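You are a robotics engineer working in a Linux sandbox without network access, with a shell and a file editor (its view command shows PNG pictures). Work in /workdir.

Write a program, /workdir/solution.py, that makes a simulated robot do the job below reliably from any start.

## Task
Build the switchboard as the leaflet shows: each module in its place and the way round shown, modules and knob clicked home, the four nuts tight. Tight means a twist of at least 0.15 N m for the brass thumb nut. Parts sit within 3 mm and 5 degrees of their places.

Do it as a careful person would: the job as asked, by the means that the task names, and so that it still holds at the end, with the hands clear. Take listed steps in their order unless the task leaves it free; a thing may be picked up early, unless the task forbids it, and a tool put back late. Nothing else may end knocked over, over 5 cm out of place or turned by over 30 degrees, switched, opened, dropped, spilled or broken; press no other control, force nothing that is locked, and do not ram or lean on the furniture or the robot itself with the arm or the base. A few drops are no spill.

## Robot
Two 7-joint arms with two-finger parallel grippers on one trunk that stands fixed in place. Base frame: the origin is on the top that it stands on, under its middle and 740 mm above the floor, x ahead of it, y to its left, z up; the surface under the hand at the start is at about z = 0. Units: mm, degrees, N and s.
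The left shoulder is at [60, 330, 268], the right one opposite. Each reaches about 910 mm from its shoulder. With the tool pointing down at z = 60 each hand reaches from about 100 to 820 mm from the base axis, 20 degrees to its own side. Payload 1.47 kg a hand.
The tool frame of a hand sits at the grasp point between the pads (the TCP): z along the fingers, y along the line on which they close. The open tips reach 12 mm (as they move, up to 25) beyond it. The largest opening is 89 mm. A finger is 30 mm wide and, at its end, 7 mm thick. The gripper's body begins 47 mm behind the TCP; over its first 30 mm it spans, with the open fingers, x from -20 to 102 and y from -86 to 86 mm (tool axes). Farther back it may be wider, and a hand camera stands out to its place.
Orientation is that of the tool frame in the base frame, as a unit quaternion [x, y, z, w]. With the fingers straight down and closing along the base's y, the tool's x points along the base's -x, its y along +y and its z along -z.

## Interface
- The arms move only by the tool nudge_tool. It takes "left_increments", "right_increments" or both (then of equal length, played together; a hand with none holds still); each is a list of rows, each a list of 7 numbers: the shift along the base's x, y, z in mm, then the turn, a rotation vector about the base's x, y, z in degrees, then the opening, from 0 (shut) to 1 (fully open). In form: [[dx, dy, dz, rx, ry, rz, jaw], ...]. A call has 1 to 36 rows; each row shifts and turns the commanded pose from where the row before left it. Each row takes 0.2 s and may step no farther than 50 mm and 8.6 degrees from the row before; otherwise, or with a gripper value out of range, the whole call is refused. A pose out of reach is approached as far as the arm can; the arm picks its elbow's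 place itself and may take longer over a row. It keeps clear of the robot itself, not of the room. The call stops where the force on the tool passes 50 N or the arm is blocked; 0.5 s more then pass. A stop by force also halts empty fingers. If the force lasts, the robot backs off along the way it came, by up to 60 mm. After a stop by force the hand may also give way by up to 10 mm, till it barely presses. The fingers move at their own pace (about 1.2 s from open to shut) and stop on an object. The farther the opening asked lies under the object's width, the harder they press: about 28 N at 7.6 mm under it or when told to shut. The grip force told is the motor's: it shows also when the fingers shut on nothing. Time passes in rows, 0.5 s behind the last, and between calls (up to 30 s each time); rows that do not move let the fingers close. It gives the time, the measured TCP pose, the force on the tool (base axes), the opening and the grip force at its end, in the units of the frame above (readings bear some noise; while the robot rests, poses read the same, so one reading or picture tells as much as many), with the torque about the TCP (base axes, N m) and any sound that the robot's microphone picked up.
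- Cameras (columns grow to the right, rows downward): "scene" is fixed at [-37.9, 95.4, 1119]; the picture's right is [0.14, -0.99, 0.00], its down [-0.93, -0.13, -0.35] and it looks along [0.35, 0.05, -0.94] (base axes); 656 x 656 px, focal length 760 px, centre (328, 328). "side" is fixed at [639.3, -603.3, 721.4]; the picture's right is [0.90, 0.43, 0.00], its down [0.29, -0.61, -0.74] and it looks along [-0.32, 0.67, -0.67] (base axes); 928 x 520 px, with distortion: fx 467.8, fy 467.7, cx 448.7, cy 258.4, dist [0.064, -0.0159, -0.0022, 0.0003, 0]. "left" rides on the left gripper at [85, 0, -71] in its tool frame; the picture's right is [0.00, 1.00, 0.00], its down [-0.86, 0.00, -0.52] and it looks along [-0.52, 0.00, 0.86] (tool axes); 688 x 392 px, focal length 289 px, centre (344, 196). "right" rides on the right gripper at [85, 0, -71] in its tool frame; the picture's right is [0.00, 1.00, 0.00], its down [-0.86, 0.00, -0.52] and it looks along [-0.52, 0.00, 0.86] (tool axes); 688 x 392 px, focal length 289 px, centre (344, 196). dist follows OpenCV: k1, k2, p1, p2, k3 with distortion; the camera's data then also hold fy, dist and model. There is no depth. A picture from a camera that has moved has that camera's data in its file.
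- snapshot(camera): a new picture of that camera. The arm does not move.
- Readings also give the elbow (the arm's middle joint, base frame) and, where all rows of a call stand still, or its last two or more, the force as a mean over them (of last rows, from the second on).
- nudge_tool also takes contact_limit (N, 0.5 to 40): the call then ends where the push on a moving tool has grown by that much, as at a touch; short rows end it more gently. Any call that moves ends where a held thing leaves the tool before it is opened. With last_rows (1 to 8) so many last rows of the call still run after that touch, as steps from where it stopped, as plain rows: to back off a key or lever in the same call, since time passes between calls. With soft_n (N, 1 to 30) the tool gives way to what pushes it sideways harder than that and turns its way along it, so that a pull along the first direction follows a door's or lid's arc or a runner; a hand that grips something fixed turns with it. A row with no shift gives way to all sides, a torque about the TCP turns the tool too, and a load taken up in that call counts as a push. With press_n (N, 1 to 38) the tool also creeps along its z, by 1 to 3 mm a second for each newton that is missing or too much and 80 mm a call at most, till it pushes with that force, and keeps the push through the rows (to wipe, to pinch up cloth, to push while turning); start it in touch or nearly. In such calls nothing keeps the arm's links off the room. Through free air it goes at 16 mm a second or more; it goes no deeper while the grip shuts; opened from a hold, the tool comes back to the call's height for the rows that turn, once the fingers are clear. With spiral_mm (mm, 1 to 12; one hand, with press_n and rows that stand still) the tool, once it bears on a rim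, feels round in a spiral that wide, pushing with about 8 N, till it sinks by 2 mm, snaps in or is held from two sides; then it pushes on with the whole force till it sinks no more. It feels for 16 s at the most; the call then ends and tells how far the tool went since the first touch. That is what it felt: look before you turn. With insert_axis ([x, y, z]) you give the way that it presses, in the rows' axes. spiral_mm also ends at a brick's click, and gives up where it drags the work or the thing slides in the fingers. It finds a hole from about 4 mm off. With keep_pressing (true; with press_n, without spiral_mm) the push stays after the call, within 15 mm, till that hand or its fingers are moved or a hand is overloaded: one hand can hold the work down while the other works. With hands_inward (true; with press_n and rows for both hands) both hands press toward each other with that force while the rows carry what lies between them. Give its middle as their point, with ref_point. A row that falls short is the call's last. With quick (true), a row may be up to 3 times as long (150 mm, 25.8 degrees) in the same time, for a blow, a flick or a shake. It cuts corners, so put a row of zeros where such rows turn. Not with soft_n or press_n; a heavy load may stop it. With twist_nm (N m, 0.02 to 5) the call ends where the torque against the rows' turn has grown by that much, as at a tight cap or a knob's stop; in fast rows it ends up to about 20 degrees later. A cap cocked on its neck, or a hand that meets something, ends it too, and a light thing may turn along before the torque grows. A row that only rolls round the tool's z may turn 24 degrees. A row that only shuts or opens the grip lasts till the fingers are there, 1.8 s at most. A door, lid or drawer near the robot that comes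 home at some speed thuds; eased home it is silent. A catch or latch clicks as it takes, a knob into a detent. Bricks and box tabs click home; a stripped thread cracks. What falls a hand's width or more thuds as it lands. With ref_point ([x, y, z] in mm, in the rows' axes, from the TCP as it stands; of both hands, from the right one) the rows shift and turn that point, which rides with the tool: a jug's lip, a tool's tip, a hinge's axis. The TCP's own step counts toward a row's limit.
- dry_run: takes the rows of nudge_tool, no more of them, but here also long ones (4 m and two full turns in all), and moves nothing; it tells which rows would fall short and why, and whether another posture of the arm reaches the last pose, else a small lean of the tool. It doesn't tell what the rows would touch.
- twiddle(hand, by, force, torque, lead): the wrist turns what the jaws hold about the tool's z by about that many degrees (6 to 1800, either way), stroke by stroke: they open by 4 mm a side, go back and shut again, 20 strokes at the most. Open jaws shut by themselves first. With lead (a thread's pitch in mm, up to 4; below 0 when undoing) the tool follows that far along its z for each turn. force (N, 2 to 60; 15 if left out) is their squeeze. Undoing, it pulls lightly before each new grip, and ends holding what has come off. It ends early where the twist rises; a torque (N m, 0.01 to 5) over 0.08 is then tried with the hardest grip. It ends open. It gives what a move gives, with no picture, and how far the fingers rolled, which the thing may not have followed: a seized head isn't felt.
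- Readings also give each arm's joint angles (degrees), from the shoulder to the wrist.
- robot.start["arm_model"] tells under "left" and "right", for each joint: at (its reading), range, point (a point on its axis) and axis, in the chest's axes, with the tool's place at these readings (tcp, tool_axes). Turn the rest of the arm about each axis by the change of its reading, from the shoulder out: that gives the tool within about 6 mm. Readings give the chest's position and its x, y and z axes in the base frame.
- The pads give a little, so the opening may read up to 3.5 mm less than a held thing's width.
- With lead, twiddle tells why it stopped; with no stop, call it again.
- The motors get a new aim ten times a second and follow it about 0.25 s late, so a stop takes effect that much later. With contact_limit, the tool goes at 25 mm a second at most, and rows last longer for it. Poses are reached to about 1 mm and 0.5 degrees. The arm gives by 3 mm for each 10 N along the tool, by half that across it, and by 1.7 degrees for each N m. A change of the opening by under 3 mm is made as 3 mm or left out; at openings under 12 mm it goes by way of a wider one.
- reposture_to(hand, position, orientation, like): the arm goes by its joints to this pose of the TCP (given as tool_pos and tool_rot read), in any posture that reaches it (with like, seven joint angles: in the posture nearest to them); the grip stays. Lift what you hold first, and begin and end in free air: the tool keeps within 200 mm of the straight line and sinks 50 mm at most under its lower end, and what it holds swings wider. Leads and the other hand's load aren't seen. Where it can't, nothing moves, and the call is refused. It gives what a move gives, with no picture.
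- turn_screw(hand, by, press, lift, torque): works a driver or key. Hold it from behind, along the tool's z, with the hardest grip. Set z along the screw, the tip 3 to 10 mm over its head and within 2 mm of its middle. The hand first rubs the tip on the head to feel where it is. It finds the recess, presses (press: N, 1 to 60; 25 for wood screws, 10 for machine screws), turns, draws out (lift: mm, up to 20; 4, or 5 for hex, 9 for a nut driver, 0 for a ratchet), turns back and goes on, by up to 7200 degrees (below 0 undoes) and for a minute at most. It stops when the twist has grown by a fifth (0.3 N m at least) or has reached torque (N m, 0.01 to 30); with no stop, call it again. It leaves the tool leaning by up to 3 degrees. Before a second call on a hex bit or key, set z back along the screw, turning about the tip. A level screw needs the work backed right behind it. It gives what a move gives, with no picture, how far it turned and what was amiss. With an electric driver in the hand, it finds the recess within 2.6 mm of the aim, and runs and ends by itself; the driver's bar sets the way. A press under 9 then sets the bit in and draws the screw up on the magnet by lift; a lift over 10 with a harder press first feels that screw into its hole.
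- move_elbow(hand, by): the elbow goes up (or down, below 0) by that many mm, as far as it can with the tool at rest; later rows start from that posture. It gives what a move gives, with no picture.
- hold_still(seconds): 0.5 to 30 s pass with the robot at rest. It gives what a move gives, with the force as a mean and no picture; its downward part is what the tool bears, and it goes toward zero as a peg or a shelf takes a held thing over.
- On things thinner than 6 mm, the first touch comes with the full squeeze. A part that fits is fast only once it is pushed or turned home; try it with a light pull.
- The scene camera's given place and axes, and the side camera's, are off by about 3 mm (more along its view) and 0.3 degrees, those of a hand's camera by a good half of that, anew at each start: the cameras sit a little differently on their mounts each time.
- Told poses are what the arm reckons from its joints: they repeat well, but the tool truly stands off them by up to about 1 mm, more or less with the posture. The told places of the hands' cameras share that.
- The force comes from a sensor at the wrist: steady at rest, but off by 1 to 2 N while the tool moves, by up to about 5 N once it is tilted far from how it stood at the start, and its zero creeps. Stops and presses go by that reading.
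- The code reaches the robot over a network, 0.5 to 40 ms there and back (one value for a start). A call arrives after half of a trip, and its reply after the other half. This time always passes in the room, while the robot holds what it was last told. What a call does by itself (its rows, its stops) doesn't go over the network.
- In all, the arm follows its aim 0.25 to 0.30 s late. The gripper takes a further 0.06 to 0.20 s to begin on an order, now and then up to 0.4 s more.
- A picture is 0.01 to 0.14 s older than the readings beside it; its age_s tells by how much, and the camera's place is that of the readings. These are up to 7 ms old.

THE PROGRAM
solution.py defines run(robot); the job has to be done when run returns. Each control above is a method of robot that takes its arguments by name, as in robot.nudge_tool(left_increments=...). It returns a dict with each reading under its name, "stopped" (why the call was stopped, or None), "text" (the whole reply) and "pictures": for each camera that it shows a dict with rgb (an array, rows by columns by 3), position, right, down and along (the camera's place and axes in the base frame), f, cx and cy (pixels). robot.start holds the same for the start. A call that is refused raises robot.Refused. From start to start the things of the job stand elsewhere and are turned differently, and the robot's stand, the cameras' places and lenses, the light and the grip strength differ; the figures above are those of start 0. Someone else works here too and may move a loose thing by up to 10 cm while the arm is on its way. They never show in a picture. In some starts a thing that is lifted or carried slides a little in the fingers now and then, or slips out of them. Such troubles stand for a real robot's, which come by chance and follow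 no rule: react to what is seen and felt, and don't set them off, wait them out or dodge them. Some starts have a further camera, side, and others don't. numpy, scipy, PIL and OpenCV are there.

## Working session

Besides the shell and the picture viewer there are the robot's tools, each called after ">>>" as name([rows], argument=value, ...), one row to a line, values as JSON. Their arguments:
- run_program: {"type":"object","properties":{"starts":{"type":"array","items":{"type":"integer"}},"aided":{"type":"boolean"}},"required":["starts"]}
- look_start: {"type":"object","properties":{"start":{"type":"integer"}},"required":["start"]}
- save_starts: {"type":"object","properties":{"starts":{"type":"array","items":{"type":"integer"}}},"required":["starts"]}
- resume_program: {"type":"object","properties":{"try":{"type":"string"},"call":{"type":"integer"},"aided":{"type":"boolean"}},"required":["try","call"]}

Start 0 reads:
clock: 0.0
left_tool_pos: [366.8, 525.5, 304.0]
left_tool_rot: [0.0, 1.0, 0.0, -0.001]
left_contact_force: [0.0, 0.0, 0.0]
left_ft_torque: [0.0, 0.0, 0.0]
left_width: 88.8
left_gripper_force: 0.2
left_joint angles: [-42.9, -22.7, 8.7, 126.4, 3.4, 76.1, 144.3]
left_elbow: [18.0, 279.9, 557.9]
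right_tool_pos: [458.0, 62.7, 268.1]
right_tool_rot: [0.0, 1.0, -0.001, 0.0]
right_contact_force: [0.0, 0.0, 0.0]
right_ft_torque: [0.0, 0.0, 0.0]
right_width: 88.8
right_gripper_force: 0.1
right_joint angles: [40.6, 16.4, 4.8, 89.5, -1.5, 74.2, -134.4]
right_elbow: [158.0, -240.1, 534.1]
chest position: [0.0, 0.1, 268.0]
chest axes: [[1.0, 0.0, 0.0], [0.0, 1.0, 0.0], [0.0, 0.0, 1.0]]
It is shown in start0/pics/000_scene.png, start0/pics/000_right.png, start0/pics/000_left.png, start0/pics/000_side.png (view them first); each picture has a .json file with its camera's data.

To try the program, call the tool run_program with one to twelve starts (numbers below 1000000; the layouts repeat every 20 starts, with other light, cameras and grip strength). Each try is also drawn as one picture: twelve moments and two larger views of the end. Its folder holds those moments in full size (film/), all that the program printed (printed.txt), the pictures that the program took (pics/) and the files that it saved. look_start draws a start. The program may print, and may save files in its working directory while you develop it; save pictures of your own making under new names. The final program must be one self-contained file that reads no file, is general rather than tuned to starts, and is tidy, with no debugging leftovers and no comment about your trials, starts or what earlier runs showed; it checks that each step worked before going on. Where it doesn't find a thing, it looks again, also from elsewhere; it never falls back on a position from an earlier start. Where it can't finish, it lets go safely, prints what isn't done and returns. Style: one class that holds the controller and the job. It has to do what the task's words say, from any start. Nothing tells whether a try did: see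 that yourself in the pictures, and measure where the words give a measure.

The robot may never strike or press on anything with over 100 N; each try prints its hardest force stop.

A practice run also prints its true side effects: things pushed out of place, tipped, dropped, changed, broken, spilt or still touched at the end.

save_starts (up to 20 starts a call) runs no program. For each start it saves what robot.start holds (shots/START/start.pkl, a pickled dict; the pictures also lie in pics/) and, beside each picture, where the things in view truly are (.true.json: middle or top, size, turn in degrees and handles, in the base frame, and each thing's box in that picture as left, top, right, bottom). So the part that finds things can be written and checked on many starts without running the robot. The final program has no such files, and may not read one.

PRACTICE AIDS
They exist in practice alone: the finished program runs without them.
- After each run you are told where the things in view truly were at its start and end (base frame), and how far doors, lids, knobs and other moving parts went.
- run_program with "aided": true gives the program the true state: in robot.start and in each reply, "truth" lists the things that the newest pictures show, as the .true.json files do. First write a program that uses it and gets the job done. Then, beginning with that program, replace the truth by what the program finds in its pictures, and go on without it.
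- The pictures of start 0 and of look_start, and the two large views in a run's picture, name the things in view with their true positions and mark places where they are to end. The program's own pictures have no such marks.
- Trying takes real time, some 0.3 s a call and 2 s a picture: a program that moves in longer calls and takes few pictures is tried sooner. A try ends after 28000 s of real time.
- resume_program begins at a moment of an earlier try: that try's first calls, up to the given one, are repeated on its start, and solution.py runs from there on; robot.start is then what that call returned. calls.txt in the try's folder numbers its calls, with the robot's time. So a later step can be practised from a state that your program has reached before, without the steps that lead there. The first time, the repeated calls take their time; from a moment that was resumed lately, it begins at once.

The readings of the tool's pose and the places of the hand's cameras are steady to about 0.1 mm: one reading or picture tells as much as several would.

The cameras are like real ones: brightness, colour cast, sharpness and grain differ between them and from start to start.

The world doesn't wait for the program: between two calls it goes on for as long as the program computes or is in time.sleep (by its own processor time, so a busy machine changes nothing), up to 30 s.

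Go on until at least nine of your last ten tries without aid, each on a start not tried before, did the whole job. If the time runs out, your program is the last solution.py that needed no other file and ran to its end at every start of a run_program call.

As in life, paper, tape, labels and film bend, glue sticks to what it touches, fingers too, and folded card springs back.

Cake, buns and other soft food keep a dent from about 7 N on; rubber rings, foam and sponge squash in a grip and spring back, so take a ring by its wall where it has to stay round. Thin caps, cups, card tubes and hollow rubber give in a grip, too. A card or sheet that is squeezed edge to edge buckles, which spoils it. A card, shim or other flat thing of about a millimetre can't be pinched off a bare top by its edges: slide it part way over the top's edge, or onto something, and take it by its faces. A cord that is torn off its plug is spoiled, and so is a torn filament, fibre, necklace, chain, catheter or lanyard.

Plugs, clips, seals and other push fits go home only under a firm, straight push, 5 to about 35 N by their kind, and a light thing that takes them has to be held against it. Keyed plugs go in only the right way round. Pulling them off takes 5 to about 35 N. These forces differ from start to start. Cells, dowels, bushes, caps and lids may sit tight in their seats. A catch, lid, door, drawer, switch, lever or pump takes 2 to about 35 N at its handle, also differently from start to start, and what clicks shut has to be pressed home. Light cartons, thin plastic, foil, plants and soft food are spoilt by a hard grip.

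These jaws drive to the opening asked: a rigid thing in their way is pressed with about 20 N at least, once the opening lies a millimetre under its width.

```bash
cd /workdir; ls -laR . | head -60; cat start0/pics/*.json; nproc; free -g; python3 -c "import cv2, scipy, numpy; print(cv2.__version__, scipy.__version__, numpy.__version__)"
```

```text
.:
total 16
drwxr-xr-x  4 agent agent 4096 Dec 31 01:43 .
drwxr-xr-x 22 root  root  4096 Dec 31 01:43 ..
drwxr-xr-x  2 agent agent 4096 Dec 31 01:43 pics
drwxr-xr-x  3 agent agent 4096 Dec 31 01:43 start0

./pics:
total 8
drwxr-xr-x 2 agent agent 4096 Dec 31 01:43 .
drwxr-xr-x 4 agent agent 4096 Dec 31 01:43 ..

./start0:
total 12
drwxr-xr-x 3 agent agent 4096 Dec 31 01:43 .
drwxr-xr-x 4 agent agent 4096 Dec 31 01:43 ..
drwxr-xr-x 2 agent agent 4096 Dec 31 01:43 pics

./start0/pics:
total 1936
drwxr-xr-x 2 agent agent   4096 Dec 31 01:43 .
drwxr-xr-x 3 agent agent   4096 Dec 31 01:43 ..
-rw-r--r-- 1 agent agent    190 Jan  1  1970 000_left.json
-rw-r--r-- 1 agent agent 330146 Jan  1  1970 000_left.png
-rw-r--r-- 1 agent agent    193 Jan  1  1970 000_right.json
-rw-r--r-- 1 agent agent 358784 Jan  1  1970 000_right.png
-rw-r--r-- 1 agent agent    195 Jan  1  1970 000_scene.json
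-rw-r--r-- 1 agent agent 574191 Jan  1  1970 000_scene.png
-rw-r--r-- 1 agent agent    272 Jan  1  1970 000_side.json
-rw-r--r-- 1 agent agent 685588 Jan  1  1970 000_side.png
{"position": [282.6, 525.8, 374.9], "right": [0.001, 1.0, 0.0029], "down": [0.8569, -0.0023, 0.5156], "along": [0.5156, 0.002, -0.8569], "f": 289.4, "cx": 344.0, "cy": 196.0, "age_s": 0.043}{"position": [374.0, 62.9, 339.0], "right": [-0.0001, 1.0, -0.0004], "down": [0.8565, 0.0003, 0.5162], "along": [0.5161, -0.0003, -0.8565], "f": 289.4, "cx": 344.0, "cy": 196.0, "age_s": 0.031}{"position": [-37.9, 95.4, 1119.0], "right": [0.1404, -0.9901, 0.0], "down": [-0.9266, -0.1314, -0.3523], "along": [0.3488, 0.0495, -0.9359], "f": 760.5, "cx": 328.0, "cy": 328.0, "age_s": 0.051}{"position": [639.3, -603.3, 721.4], "right": [0.903, 0.4296, 0.0], "down": [0.2886, -0.6066, -0.7408], "along": [-0.3182, 0.6689, -0.6718], "f": 467.8, "cx": 448.7, "cy": 258.4, "fy": 467.7, "dist": [0.064, -0.0159, -0.0022, 0.0003, 0], "model": "radial", "age_s": 0.065}2
               total        used        free      shared  buff/cache   available
Mem:               3           0           3           0           0           3
Swap:              0           0           0
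4.12.0 1.16.1 2.3.5
```

View /workdir/start0/pics/000_scene.png

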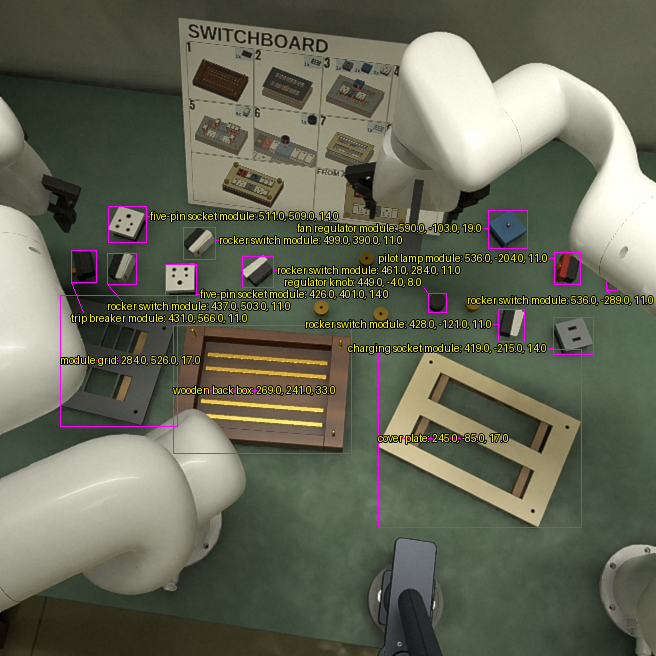

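View /workdir/start0/pics/000_right.png

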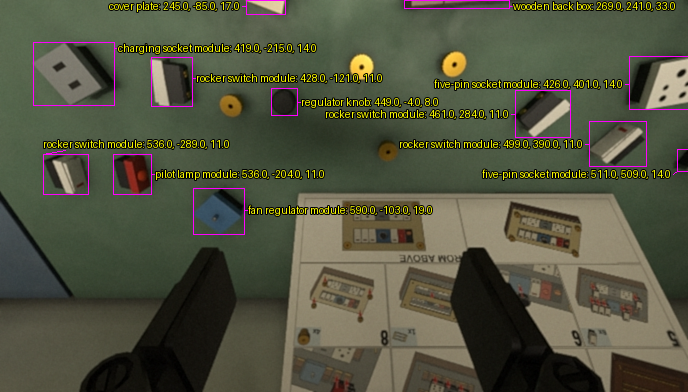

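View /workdir/start0/pics/000_left.png

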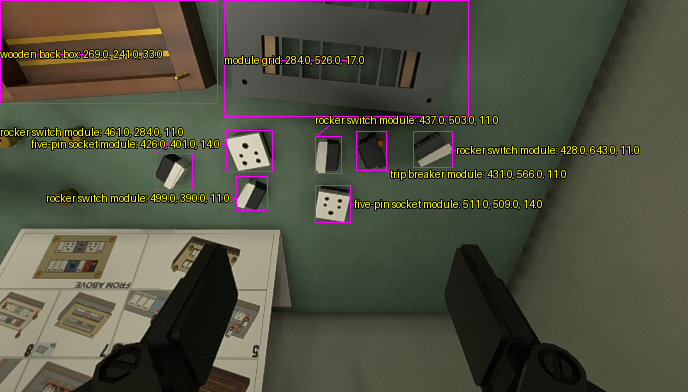

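View /workdir/start0/pics/000_side.png

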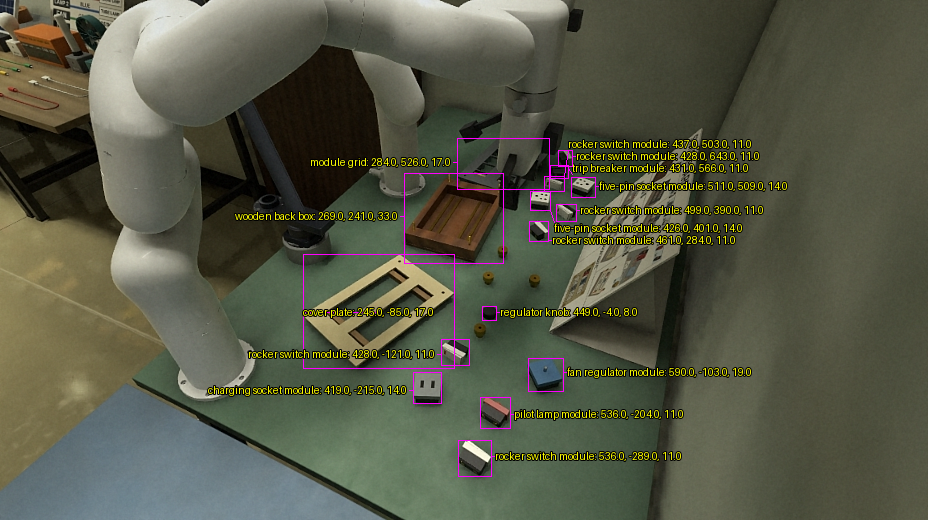

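>>> save_starts(starts=[0,1,2,3,4,5,6,7,8,9,10,11,12,13,14,15,16,17,18,19])

```text
shots/0: start.pkl, pics/000_scene.true.json, pics/000_right.true.json, pics/000_left.true.json, pics/000_side.true.json
shots/1: start.pkl, pics/000_scene.true.json, pics/000_right.true.json, pics/000_left.true.json, pics/000_side.true.json
shots/2: start.pkl, pics/000_scene.true.json, pics/000_right.true.json, pics/000_left.true.json, pics/000_side.true.json
shots/3: start.pkl, pics/000_scene.true.json, pics/000_right.true.json, pics/000_left.true.json, pics/000_side.true.json
shots/4: start.pkl, pics/000_scene.true.json, pics/000_right.true.json, pics/000_left.true.json, pics/000_side.true.json
shots/5: start.pkl, pics/000_scene.true.json, pics/000_right.true.json, pics/000_left.true.json, pics/000_side.true.json
shots/6: start.pkl, pics/000_scene.true.json, pics/000_right.true.json, pics/000_left.true.json, pics/000_side.true.json
shots/7: start.pkl, pics/000_scene.true.json, pics/000_right.true.json, pics/000_left.true.json, pics/000_side.true.json
shots/8: start.pkl, pics/000_scene.true.json, pics/000_right.true.json, pics/000_left.true.json, pics/000_side.true.json
shots/9: start.pkl, pics/000_scene.true.json, pics/000_right.true.json, pics/000_left.true.json, pics/000_side.true.json
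shots/10: start.pkl, pics/000_scene.true.json, pics/000_right.true.json, pics/000_left.true.json, pics/000_side.true.json
shots/11: start.pkl, pics/000_scene.true.json, pics/000_right.true.json, pics/000_left.true.json, pics/000_side.true.json
shots/12: start.pkl, pics/000_scene.true.json, pics/000_right.true.json, pics/000_left.true.json, pics/000_side.true.json
shots/13: start.pkl, pics/000_scene.true.json, pics/000_right.true.json, pics/000_left.true.json, pics/000_side.true.json
shots/14: start.pkl, pics/000_scene.true.json, pics/000_right.true.json, pics/000_left.true.json, pics/000_side.true.json
shots/15: start.pkl, pics/000_scene.true.json, pics/000_right.true.json, pics/000_left.true.json, pics/000_side.true.json
shots/16: start.pkl, pics/000_scene.true.json, pics/000_right.true.json, pics/000_left.true.json, pics/000_side.true.json
shots/17: start.pkl, pics/000_scene.true.json, pics/000_right.true.json, pics/000_left.true.json, pics/000_side.true.json
shots/18: start.pkl, pics/000_scene.true.json, pics/000_right.true.json, pics/000_left.true.json, pics/000_side.true.json
shots/19: start.pkl, pics/000_scene.true.json, pics/000_right.true.json, pics/000_left.true.json, pics/000_side.true.json
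```

```bash
cd /workdir; ls shots/0 shots/0/pics; cat shots/0/pics/000_scene.true.json; echo; python3 -c "
import pickle
s=pickle.load(open('shots/0/start.pkl','rb'))
for k,v in s.items():
    if k=='pictures':
        for c,p in v.items(): print(c,{a:(b if a!='rgb' else b.shape) for a,b in p.items()})
    else: print(k,':',v)
"
```

```text
shots/0:
pics
start.pkl

shots/0/pics:
000_left.json
000_left.png
000_left.true.json
000_right.json
000_right.png
000_right.true.json
000_scene.json
000_scene.png
000_scene.true.json
000_side.json
000_side.png
000_side.true.json
{"time_s": 0.0, "things": [{"name": "wooden back box", "centre": [269.0, 241.0, 33.0], "size": [250.0, 170.0, 66.0], "yaw": -86.0, "tilt": 0, "foot_top_z": [0.0, 66.0], "box": [173, 325, 351, 453]}, {"name": "module grid", "centre": [284.0, 526.0, 17.0], "size": [250.0, 170.0, 6.0], "yaw": -95.0, "tilt": 0, "foot_top_z": [14.0, 20.0], "box": [60, 295, 177, 426]}, {"name": "cover plate", "centre": [245.0, -85.0, 17.0], "size": [250.0, 170.0, 5.0], "yaw": -109.0, "tilt": 0, "foot_top_z": [14.0, 19.0], "box": [378, 349, 581, 527]}, {"name": "rocker switch module", "centre": [437.0, 503.0, 11.0], "size": [22.0, 45.0, 32.0], "yaw": 84.0, "tilt": 83, "foot_top_z": [-2.0, 24.0], "box": [107, 253, 136, 284]}, {"name": "five-pin socket module", "centre": [426.0, 401.0, 14.0], "size": [45.0, 45.0, 28.0], "yaw": 101.0, "tilt": 0, "foot_top_z": [0.0, 28.0], "box": [165, 264, 196, 295]}, {"name": "trip breaker module", "centre": [431.0, 566.0, 11.0], "size": [22.0, 45.0, 35.0], "yaw": -67.0, "tilt": 83, "foot_top_z": [-2.0, 24.0], "box": [71, 250, 96, 282]}, {"name": "rocker switch module", "centre": [499.0, 390.0, 11.0], "size": [22.0, 45.0, 32.0], "yaw": 60.0, "tilt": 83, "foot_top_z": [-2.0, 24.0], "box": [183, 227, 215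, 259]}, {"name": "five-pin socket module", "centre": [511.0, 509.0, 14.0], "size": [45.0, 45.0, 28.0], "yaw": -101.0, "tilt": 0, "foot_top_z": [0.0, 28.0], "box": [108, 206, 146, 242]}, {"name": "rocker switch module", "centre": [428.0, 643.0, 11.0], "size": [22.0, 45.0, 32.0], "yaw": -146.0, "tilt": 83, "foot_top_z": [-2.0, 24.0]}, {"name": "rocker switch module", "centre": [461.0, 284.0, 11.0], "size": [22.0, 45.0, 32.0], "yaw": -127.0, "tilt": 83, "foot_top_z": [-2.0, 24.0], "box": [242, 256, 273, 287]}, {"name": "fan regulator module", "centre": [590.0, -103.0, 19.0], "size": [45.0, 45.0, 38.0], "yaw": -49.0, "tilt": 0, "foot_top_z": [0.0, 38.0], "box": [488, 210, 527, 248]}, {"name": "pilot lamp module", "centre": [536.0, -204.0, 11.0], "size": [22.0, 45.0, 32.0], "yaw": -99.0, "tilt": 83, "foot_top_z": [-2.0, 24.0], "box": [554, 252, 580, 284]}, {"name": "rocker switch module", "centre": [428.0, -121.0, 11.0], "size": [22.0, 45.0, 32.0], "yaw": 82.0, "tilt": 83, "foot_top_z": [-2.0, 24.0], "box": [498, 309, 524, 341]}, {"name": "charging socket module", "centre": [419.0, -215.0, 14.0], "size": [45.0, 45.0, 28.0], "yaw": 113.0, "tilt": 0, "foot_top_z": [0.0, 28.0], "box": [553, 317, 593, 354]}, {"name": "rocker switch module", "centre": [536.0, -289.0, 11.0], "size": [22.0, 45.0, 32.0], "yaw": -98.0, "tilt": 83, "foot_top_z": [-2.0, 24.0], "box": [606, 281, 617, 290]}, {"name": "regulator knob", "centre": [449.0, -4.0, 8.0], "size": [26.0, 26.0, 16.0], "yaw": -150.0, "tilt": 0, "foot_top_z": [0.0, 16.0], "box": [428, 293, 446, 312]}]}
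stopped : None
text : clock: 0.0
left_tool_pos: [366.8, 525.5, 304.0]
left_tool_rot: [0.0, 1.0, 0.0, -0.001]
left_contact_force: [0.0, 0.0, 0.0]
left_ft_torque: [0.0, 0.0, 0.0]
left_width: 88.8
left_gripper_force: 0.2
left_joint angles: [-42.9, -22.7, 8.7, 126.4, 3.4, 76.1, 144.3]
left_elbow: [18.0, 279.9, 557.9]
right_tool_pos: [458.0, 62.7, 268.1]
right_tool_rot: [0.0, 1.0, -0.001, 0.0]
right_contact_force: [0.0, 0.0, 0.0]
right_ft_torque: [0.0, 0.0, 0.0]
right_width: 88.8
right_gripper_force: 0.1
right_joint angles: [40.6, 16.4, 4.8, 89.5, -1.5, 74.2, -134.4]
right_elbow: [158.0, -240.1, 534.1]
chest position: [0.0, 0.1, 268.0]
chest axes: [[1.0, 0.0, 0.0], [0.0, 1.0, 0.0], [0.0, 0.0, 1.0]]
clock : 0.0
left_tool_pos : [366.8, 525.5, 304.0]
left_tool_rot : [0.0, 1.0, 0.0, -0.001]
left_contact_force : [0.0, 0.0, 0.0]
left_ft_torque : [0.0, 0.0, 0.0]
left_width : 88.8
left_gripper_force : 0.2
left_joint angles : [-42.9, -22.7, 8.7, 126.4, 3.4, 76.1, 144.3]
left_elbow : [18.0, 279.9, 557.9]
right_tool_pos : [458.0, 62.7, 268.1]
right_tool_rot : [0.0, 1.0, -0.001, 0.0]
right_contact_force : [0.0, 0.0, 0.0]
right_ft_torque : [0.0, 0.0, 0.0]
right_width : 88.8
right_gripper_force : 0.1
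right_joint angles : [40.6, 16.4, 4.8, 89.5, -1.5, 74.2, -134.4]
right_elbow : [158.0, -240.1, 534.1]
chest position : [0.0, 0.1, 268.0]
chest axes : [[1.0, 0.0, 0.0], [0.0, 1.0, 0.0], [0.0, 0.0, 1.0]]
scene {'position': array([ -37.9,   95.4, 1119. ]), 'right': array([ 0.1404, -0.9901,  0.    ]), 'down': array([-0.9266, -0.1314, -0.3523]), 'along': array([ 0.3488,  0.0495, -0.9359]), 'f': 760.5, 'cx': 328.0, 'cy': 328.0, 'age_s': 0.051, 'rgb': (656, 656, 3)}
right {'position': array([374. ,  62.9, 339. ]), 'right': array([-1.e-04,  1.e+00, -4.e-04]), 'down': array([8.565e-01, 3.000e-04, 5.162e-01]), 'along': array([ 5.161e-01, -3.000e-04, -8.565e-01]), 'f': 289.4, 'cx': 344.0, 'cy': 196.0, 'age_s': 0.031, 'rgb': (392, 688, 3)}
left {'position': array([282.6, 525.8, 374.9]), 'right': array([0.001 , 1.    , 0.0029]), 'down': array([ 0.8569, -0.0023,  0.5156]), 'along': array([ 0.5156,  0.002 , -0.8569]), 'f': 289.4, 'cx': 344.0, 'cy': 196.0, 'age_s': 0.043, 'rgb': (392, 688, 3)}
side {'position': array([ 639.3, -603.3,  721.4]), 'right': array([0.903 , 0.4296, 0.    ]), 'down': array([ 0.2886, -0.6066, -0.7408]), 'along': array([-0.3182,  0.6689, -0.6718]), 'f': 467.8, 'cx': 448.7, 'cy': 258.4, 'fy': 467.7, 'dist': array([ 0.064 , -0.0159, -0.0022,  0.0003,  0.    ]), 'model': 'radial', 'age_s': 0.065, 'rgb': (520, 928, 3)}
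arm_model : {'left': {'at': [-42.89, -22.67, 8.67, 126.42, 3.36, 76.08, 144.29], 'range': [[-175.0, 175.0], [-116.0, 118.0], [-175.0, 175.0], [-3.0, 181.0], [-175.0, 175.0], [-95.0, 178.0], [-175.0, 175.0]], 'point': [[60.0, 330.0, 0.0], [60.0, 330.0, 0.0], [-22.7, 253.1, 270.4], [17.7, 279.9, 290.4], [305.5, 481.1, 282.9], [305.5, 481.1, 282.9], [367.1, 525.5, 185.8]], 'axis': [[0.0, 0.0, -1.0], [-0.6807, 0.7326, 0.0], [0.2824, 0.2623, -0.9227], [-0.571, 0.8189, 0.0581], [-0.788, -0.5665, 0.2412], [-0.5835, 0.8121, 0.0013], [0.0012, -0.0007, 1.0]], 'slides': [False, False, False, False, False, False, False], 'tcp': [366.9, 525.6, 36.0], 'tool_axes': [[-1.0, 0.0002, 0.0012], [0.0002, 1.0, 0.0007], [-0.0012, 0.0007, -1.0]]}, 'right': {'at': [40.61, 16.43, 4.78, 89.51, -1.49, 74.22, -134.44], 'range': [[-175.0, 175.0], [-116.0, 118.0], [-175.0, 175.0], [-3.0, 181.0], [-175.0, 175.0], [-95.0, 178.0], [-175.0, 175.0]], 'point': [[60.0, -330.0, 0.0], [60.0, -330.0, 0.0], [122.9, -276.1, 281.1], [158.2, -240.1, 266.3], [405.0, 9.0, 247.1], [405.0, 9.0, 247.1], [458.1, 63.1, 149.9]], 'axis': [[0.0, 0.0, 1.0], [-0.6509, 0.7592, 0.0], [0.2148, 0.1841, 0.9592], [-0.7092, 0.7046, 0.0236], [0.6733, 0.6869, -0.2736], [-0.7144, 0.6997, -0.0014], [-0.0002, -0.0023, -1.0]], 'slides': [False, False, False, False, False, False, False], 'tcp': [458.1, 62.7, 0.1], 'tool_axes': [[-1.0, -0.0007, 0.0002], [-0.0007, 1.0, -0.0023], [-0.0002, -0.0023, -1.0]]}}
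```

```bash
cd /workdir; python3 -c "
import pickle,cv2,numpy as np
ims=[]
for i in range(20):
    s=pickle.load(open(f'shots/{i}/start.pkl','rb'))
    p=s['pictures']
    print(i,list(p.keys()),s['left_tool_pos'],s['right_tool_pos'],p['scene']['position'],p['scene']['f'],p['scene']['rgb'].shape,p['left']['f'],p['left']['rgb'].shape, s['chest position'] if 'chest position' in s else '')
    ims.append(cv2.resize(p['scene']['rgb'][:,:,::-1],(656,656)))
for k in range(5):
    cv2.imwrite(f'pics/m{k}.png',np.vstack([np.hstack(ims[4*k:4*k+2]),np.hstack(ims[4*k+2:4*k+4])]))
"
```

```text
0 ['scene', 'right', 'left', 'side'] [366.8, 525.5, 304.0] [458.0, 62.7, 268.1] [ -37.9   95.4 1119. ] 760.5 (656, 656, 3) 289.4 (392, 688, 3) [0.0, 0.1, 268.0]
1 ['scene', 'right', 'left', 'side'] [400.1, 500.3, 299.1] [527.1, 28.6, 256.2] [ 101.5  235.4 1176.9] 586.3 (656, 656, 3) 289.4 (392, 688, 3) [0.1, -0.2, 267.9]
2 ['scene', 'right', 'left', 'side'] [292.5, 443.6, 308.9] [455.8, 81.8, 267.1] [ 665.6  316.9 1537.7] 853.0 (656, 656, 3) 289.4 (392, 688, 3) [-0.0, -0.0, 268.0]
3 ['scene', 'right', 'left', 'side'] [381.4, 88.9, 292.7] [334.5, -204.2, 345.8] [ 487.4   17.4 1577.2] 805.0 (656, 656, 3) 289.4 (392, 688, 3) [0.1, -0.2, 268.1]
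4 ['scene', 'right', 'left', 'side'] [460.9, 41.8, 346.3] [446.2, -459.5, 261.9] [ -29.4    6.5 1134.1] 736.9 (656, 656, 3) 289.4 (392, 688, 3) [0.1, -0.2, 268.0]
5 ['scene', 'right', 'left', 'side'] [391.7, 532.6, 322.2] [385.2, 70.0, 311.8] [ 567.9  -23.4 1509.8] 822.2 (656, 656, 3) 289.4 (392, 688, 3) [-0.1, 0.2, 267.9]
6 ['scene', 'right', 'left', 'side'] [331.8, 513.2, 358.3] [463.5, 0.1, 349.1] [  47.9    2.9 1153.9] 704.9 (656, 656, 3) 289.4 (392, 688, 3) [-0.2, 0.1, 268.0]
7 ['scene', 'right', 'left', 'side'] [440.8, 393.9, 305.8] [461.8, -27.8, 318.5] [-3.400e+00  6.000e-01  1.172e+03] 787.3 (656, 656, 3) 289.4 (392, 688, 3) [0.1, -0.2, 267.9]
8 ['scene', 'right', 'left', 'side'] [429.1, 352.1, 251.1] [389.4, -42.6, 276.4] [-118.2  173.2 1129.2] 651.7 (656, 656, 3) 289.4 (392, 688, 3) [-0.0, -0.1, 267.9]
9 ['scene', 'right', 'left', 'side'] [440.4, 141.2, 296.3] [417.7, -199.1, 289.6] [-9.650e+01  3.000e-01  7.884e+02] 314.7 (656, 656, 3) 289.4 (392, 688, 3) [-0.2, -0.1, 268.0]
10 ['scene', 'right', 'left', 'side'] [329.1, 325.4, 355.0] [390.2, 36.1, 281.1] [ 597.8  293.4 1137. ] 610.1 (656, 656, 3) 289.4 (392, 688, 3) [0.0, 0.2, 267.8]
11 ['scene', 'right', 'left', 'side'] [405.1, 496.4, 260.1] [385.7, 67.7, 311.5] [ 616.8  240.3 1534.1] 789.4 (656, 656, 3) 289.4 (392, 688, 3) [0.2, 0.1, 268.0]
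12 ['scene', 'right', 'left', 'side'] [450.8, 481.7, 274.8] [390.5, 29.2, 302.9] [-99.1  20.1 789.2] 254.8 (656, 656, 3) 289.4 (392, 688, 3) [-0.0, -0.0, 268.0]
13 ['scene', 'right', 'left', 'side'] [342.2, 469.7, 357.4] [390.7, 33.8, 301.1] [ 445.5   92.3 1196.8] 715.4 (656, 656, 3) 289.4 (392, 688, 3) [-0.2, -0.0, 267.9]
14 ['scene', 'right', 'left', 'side'] [410.0, 492.4, 300.9] [462.4, 17.9, 254.3] [ 611.8  272.4 1536.3] 777.3 (656, 656, 3) 289.4 (392, 688, 3) [-0.1, 0.1, 268.1]
15 ['scene', 'right', 'left', 'side'] [405.1, 475.6, 287.4] [497.1, -12.1, 342.2] [  69.3   51.3 1202.4] 724.1 (656, 656, 3) 289.4 (392, 688, 3) [0.1, 0.1, 267.9]
16 ['scene', 'right', 'left', 'side'] [393.9, 512.7, 283.6] [462.2, 28.1, 318.0] [-100.5   24.8  789.4] 285.8 (656, 656, 3) 289.4 (392, 688, 3) [0.1, -0.1, 267.9]
17 ['scene', 'right', 'left', 'side'] [393.4, 505.8, 346.7] [387.0, 61.3, 340.5] [ 498.1  625.5 1466.7] 866.9 (656, 656, 3) 289.4 (392, 688, 3) [-0.1, -0.2, 268.1]
18 ['scene', 'right', 'left', 'side'] [362.0, 477.2, 357.9] [459.5, 54.6, 261.8] [ -55.6   -2.3 1144.8] 765.5 (656, 656, 3) 289.4 (392, 688, 3) [0.1, 0.0, 267.9]
19 ['scene', 'right', 'left', 'side'] [372.0, 121.9, 353.0] [376.2, -269.1, 358.2] [ -67.5  -53.7 1140.2] 607.2 (656, 656, 3) 289.4 (392, 688, 3) [-0.1, -0.1, 267.9]
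```

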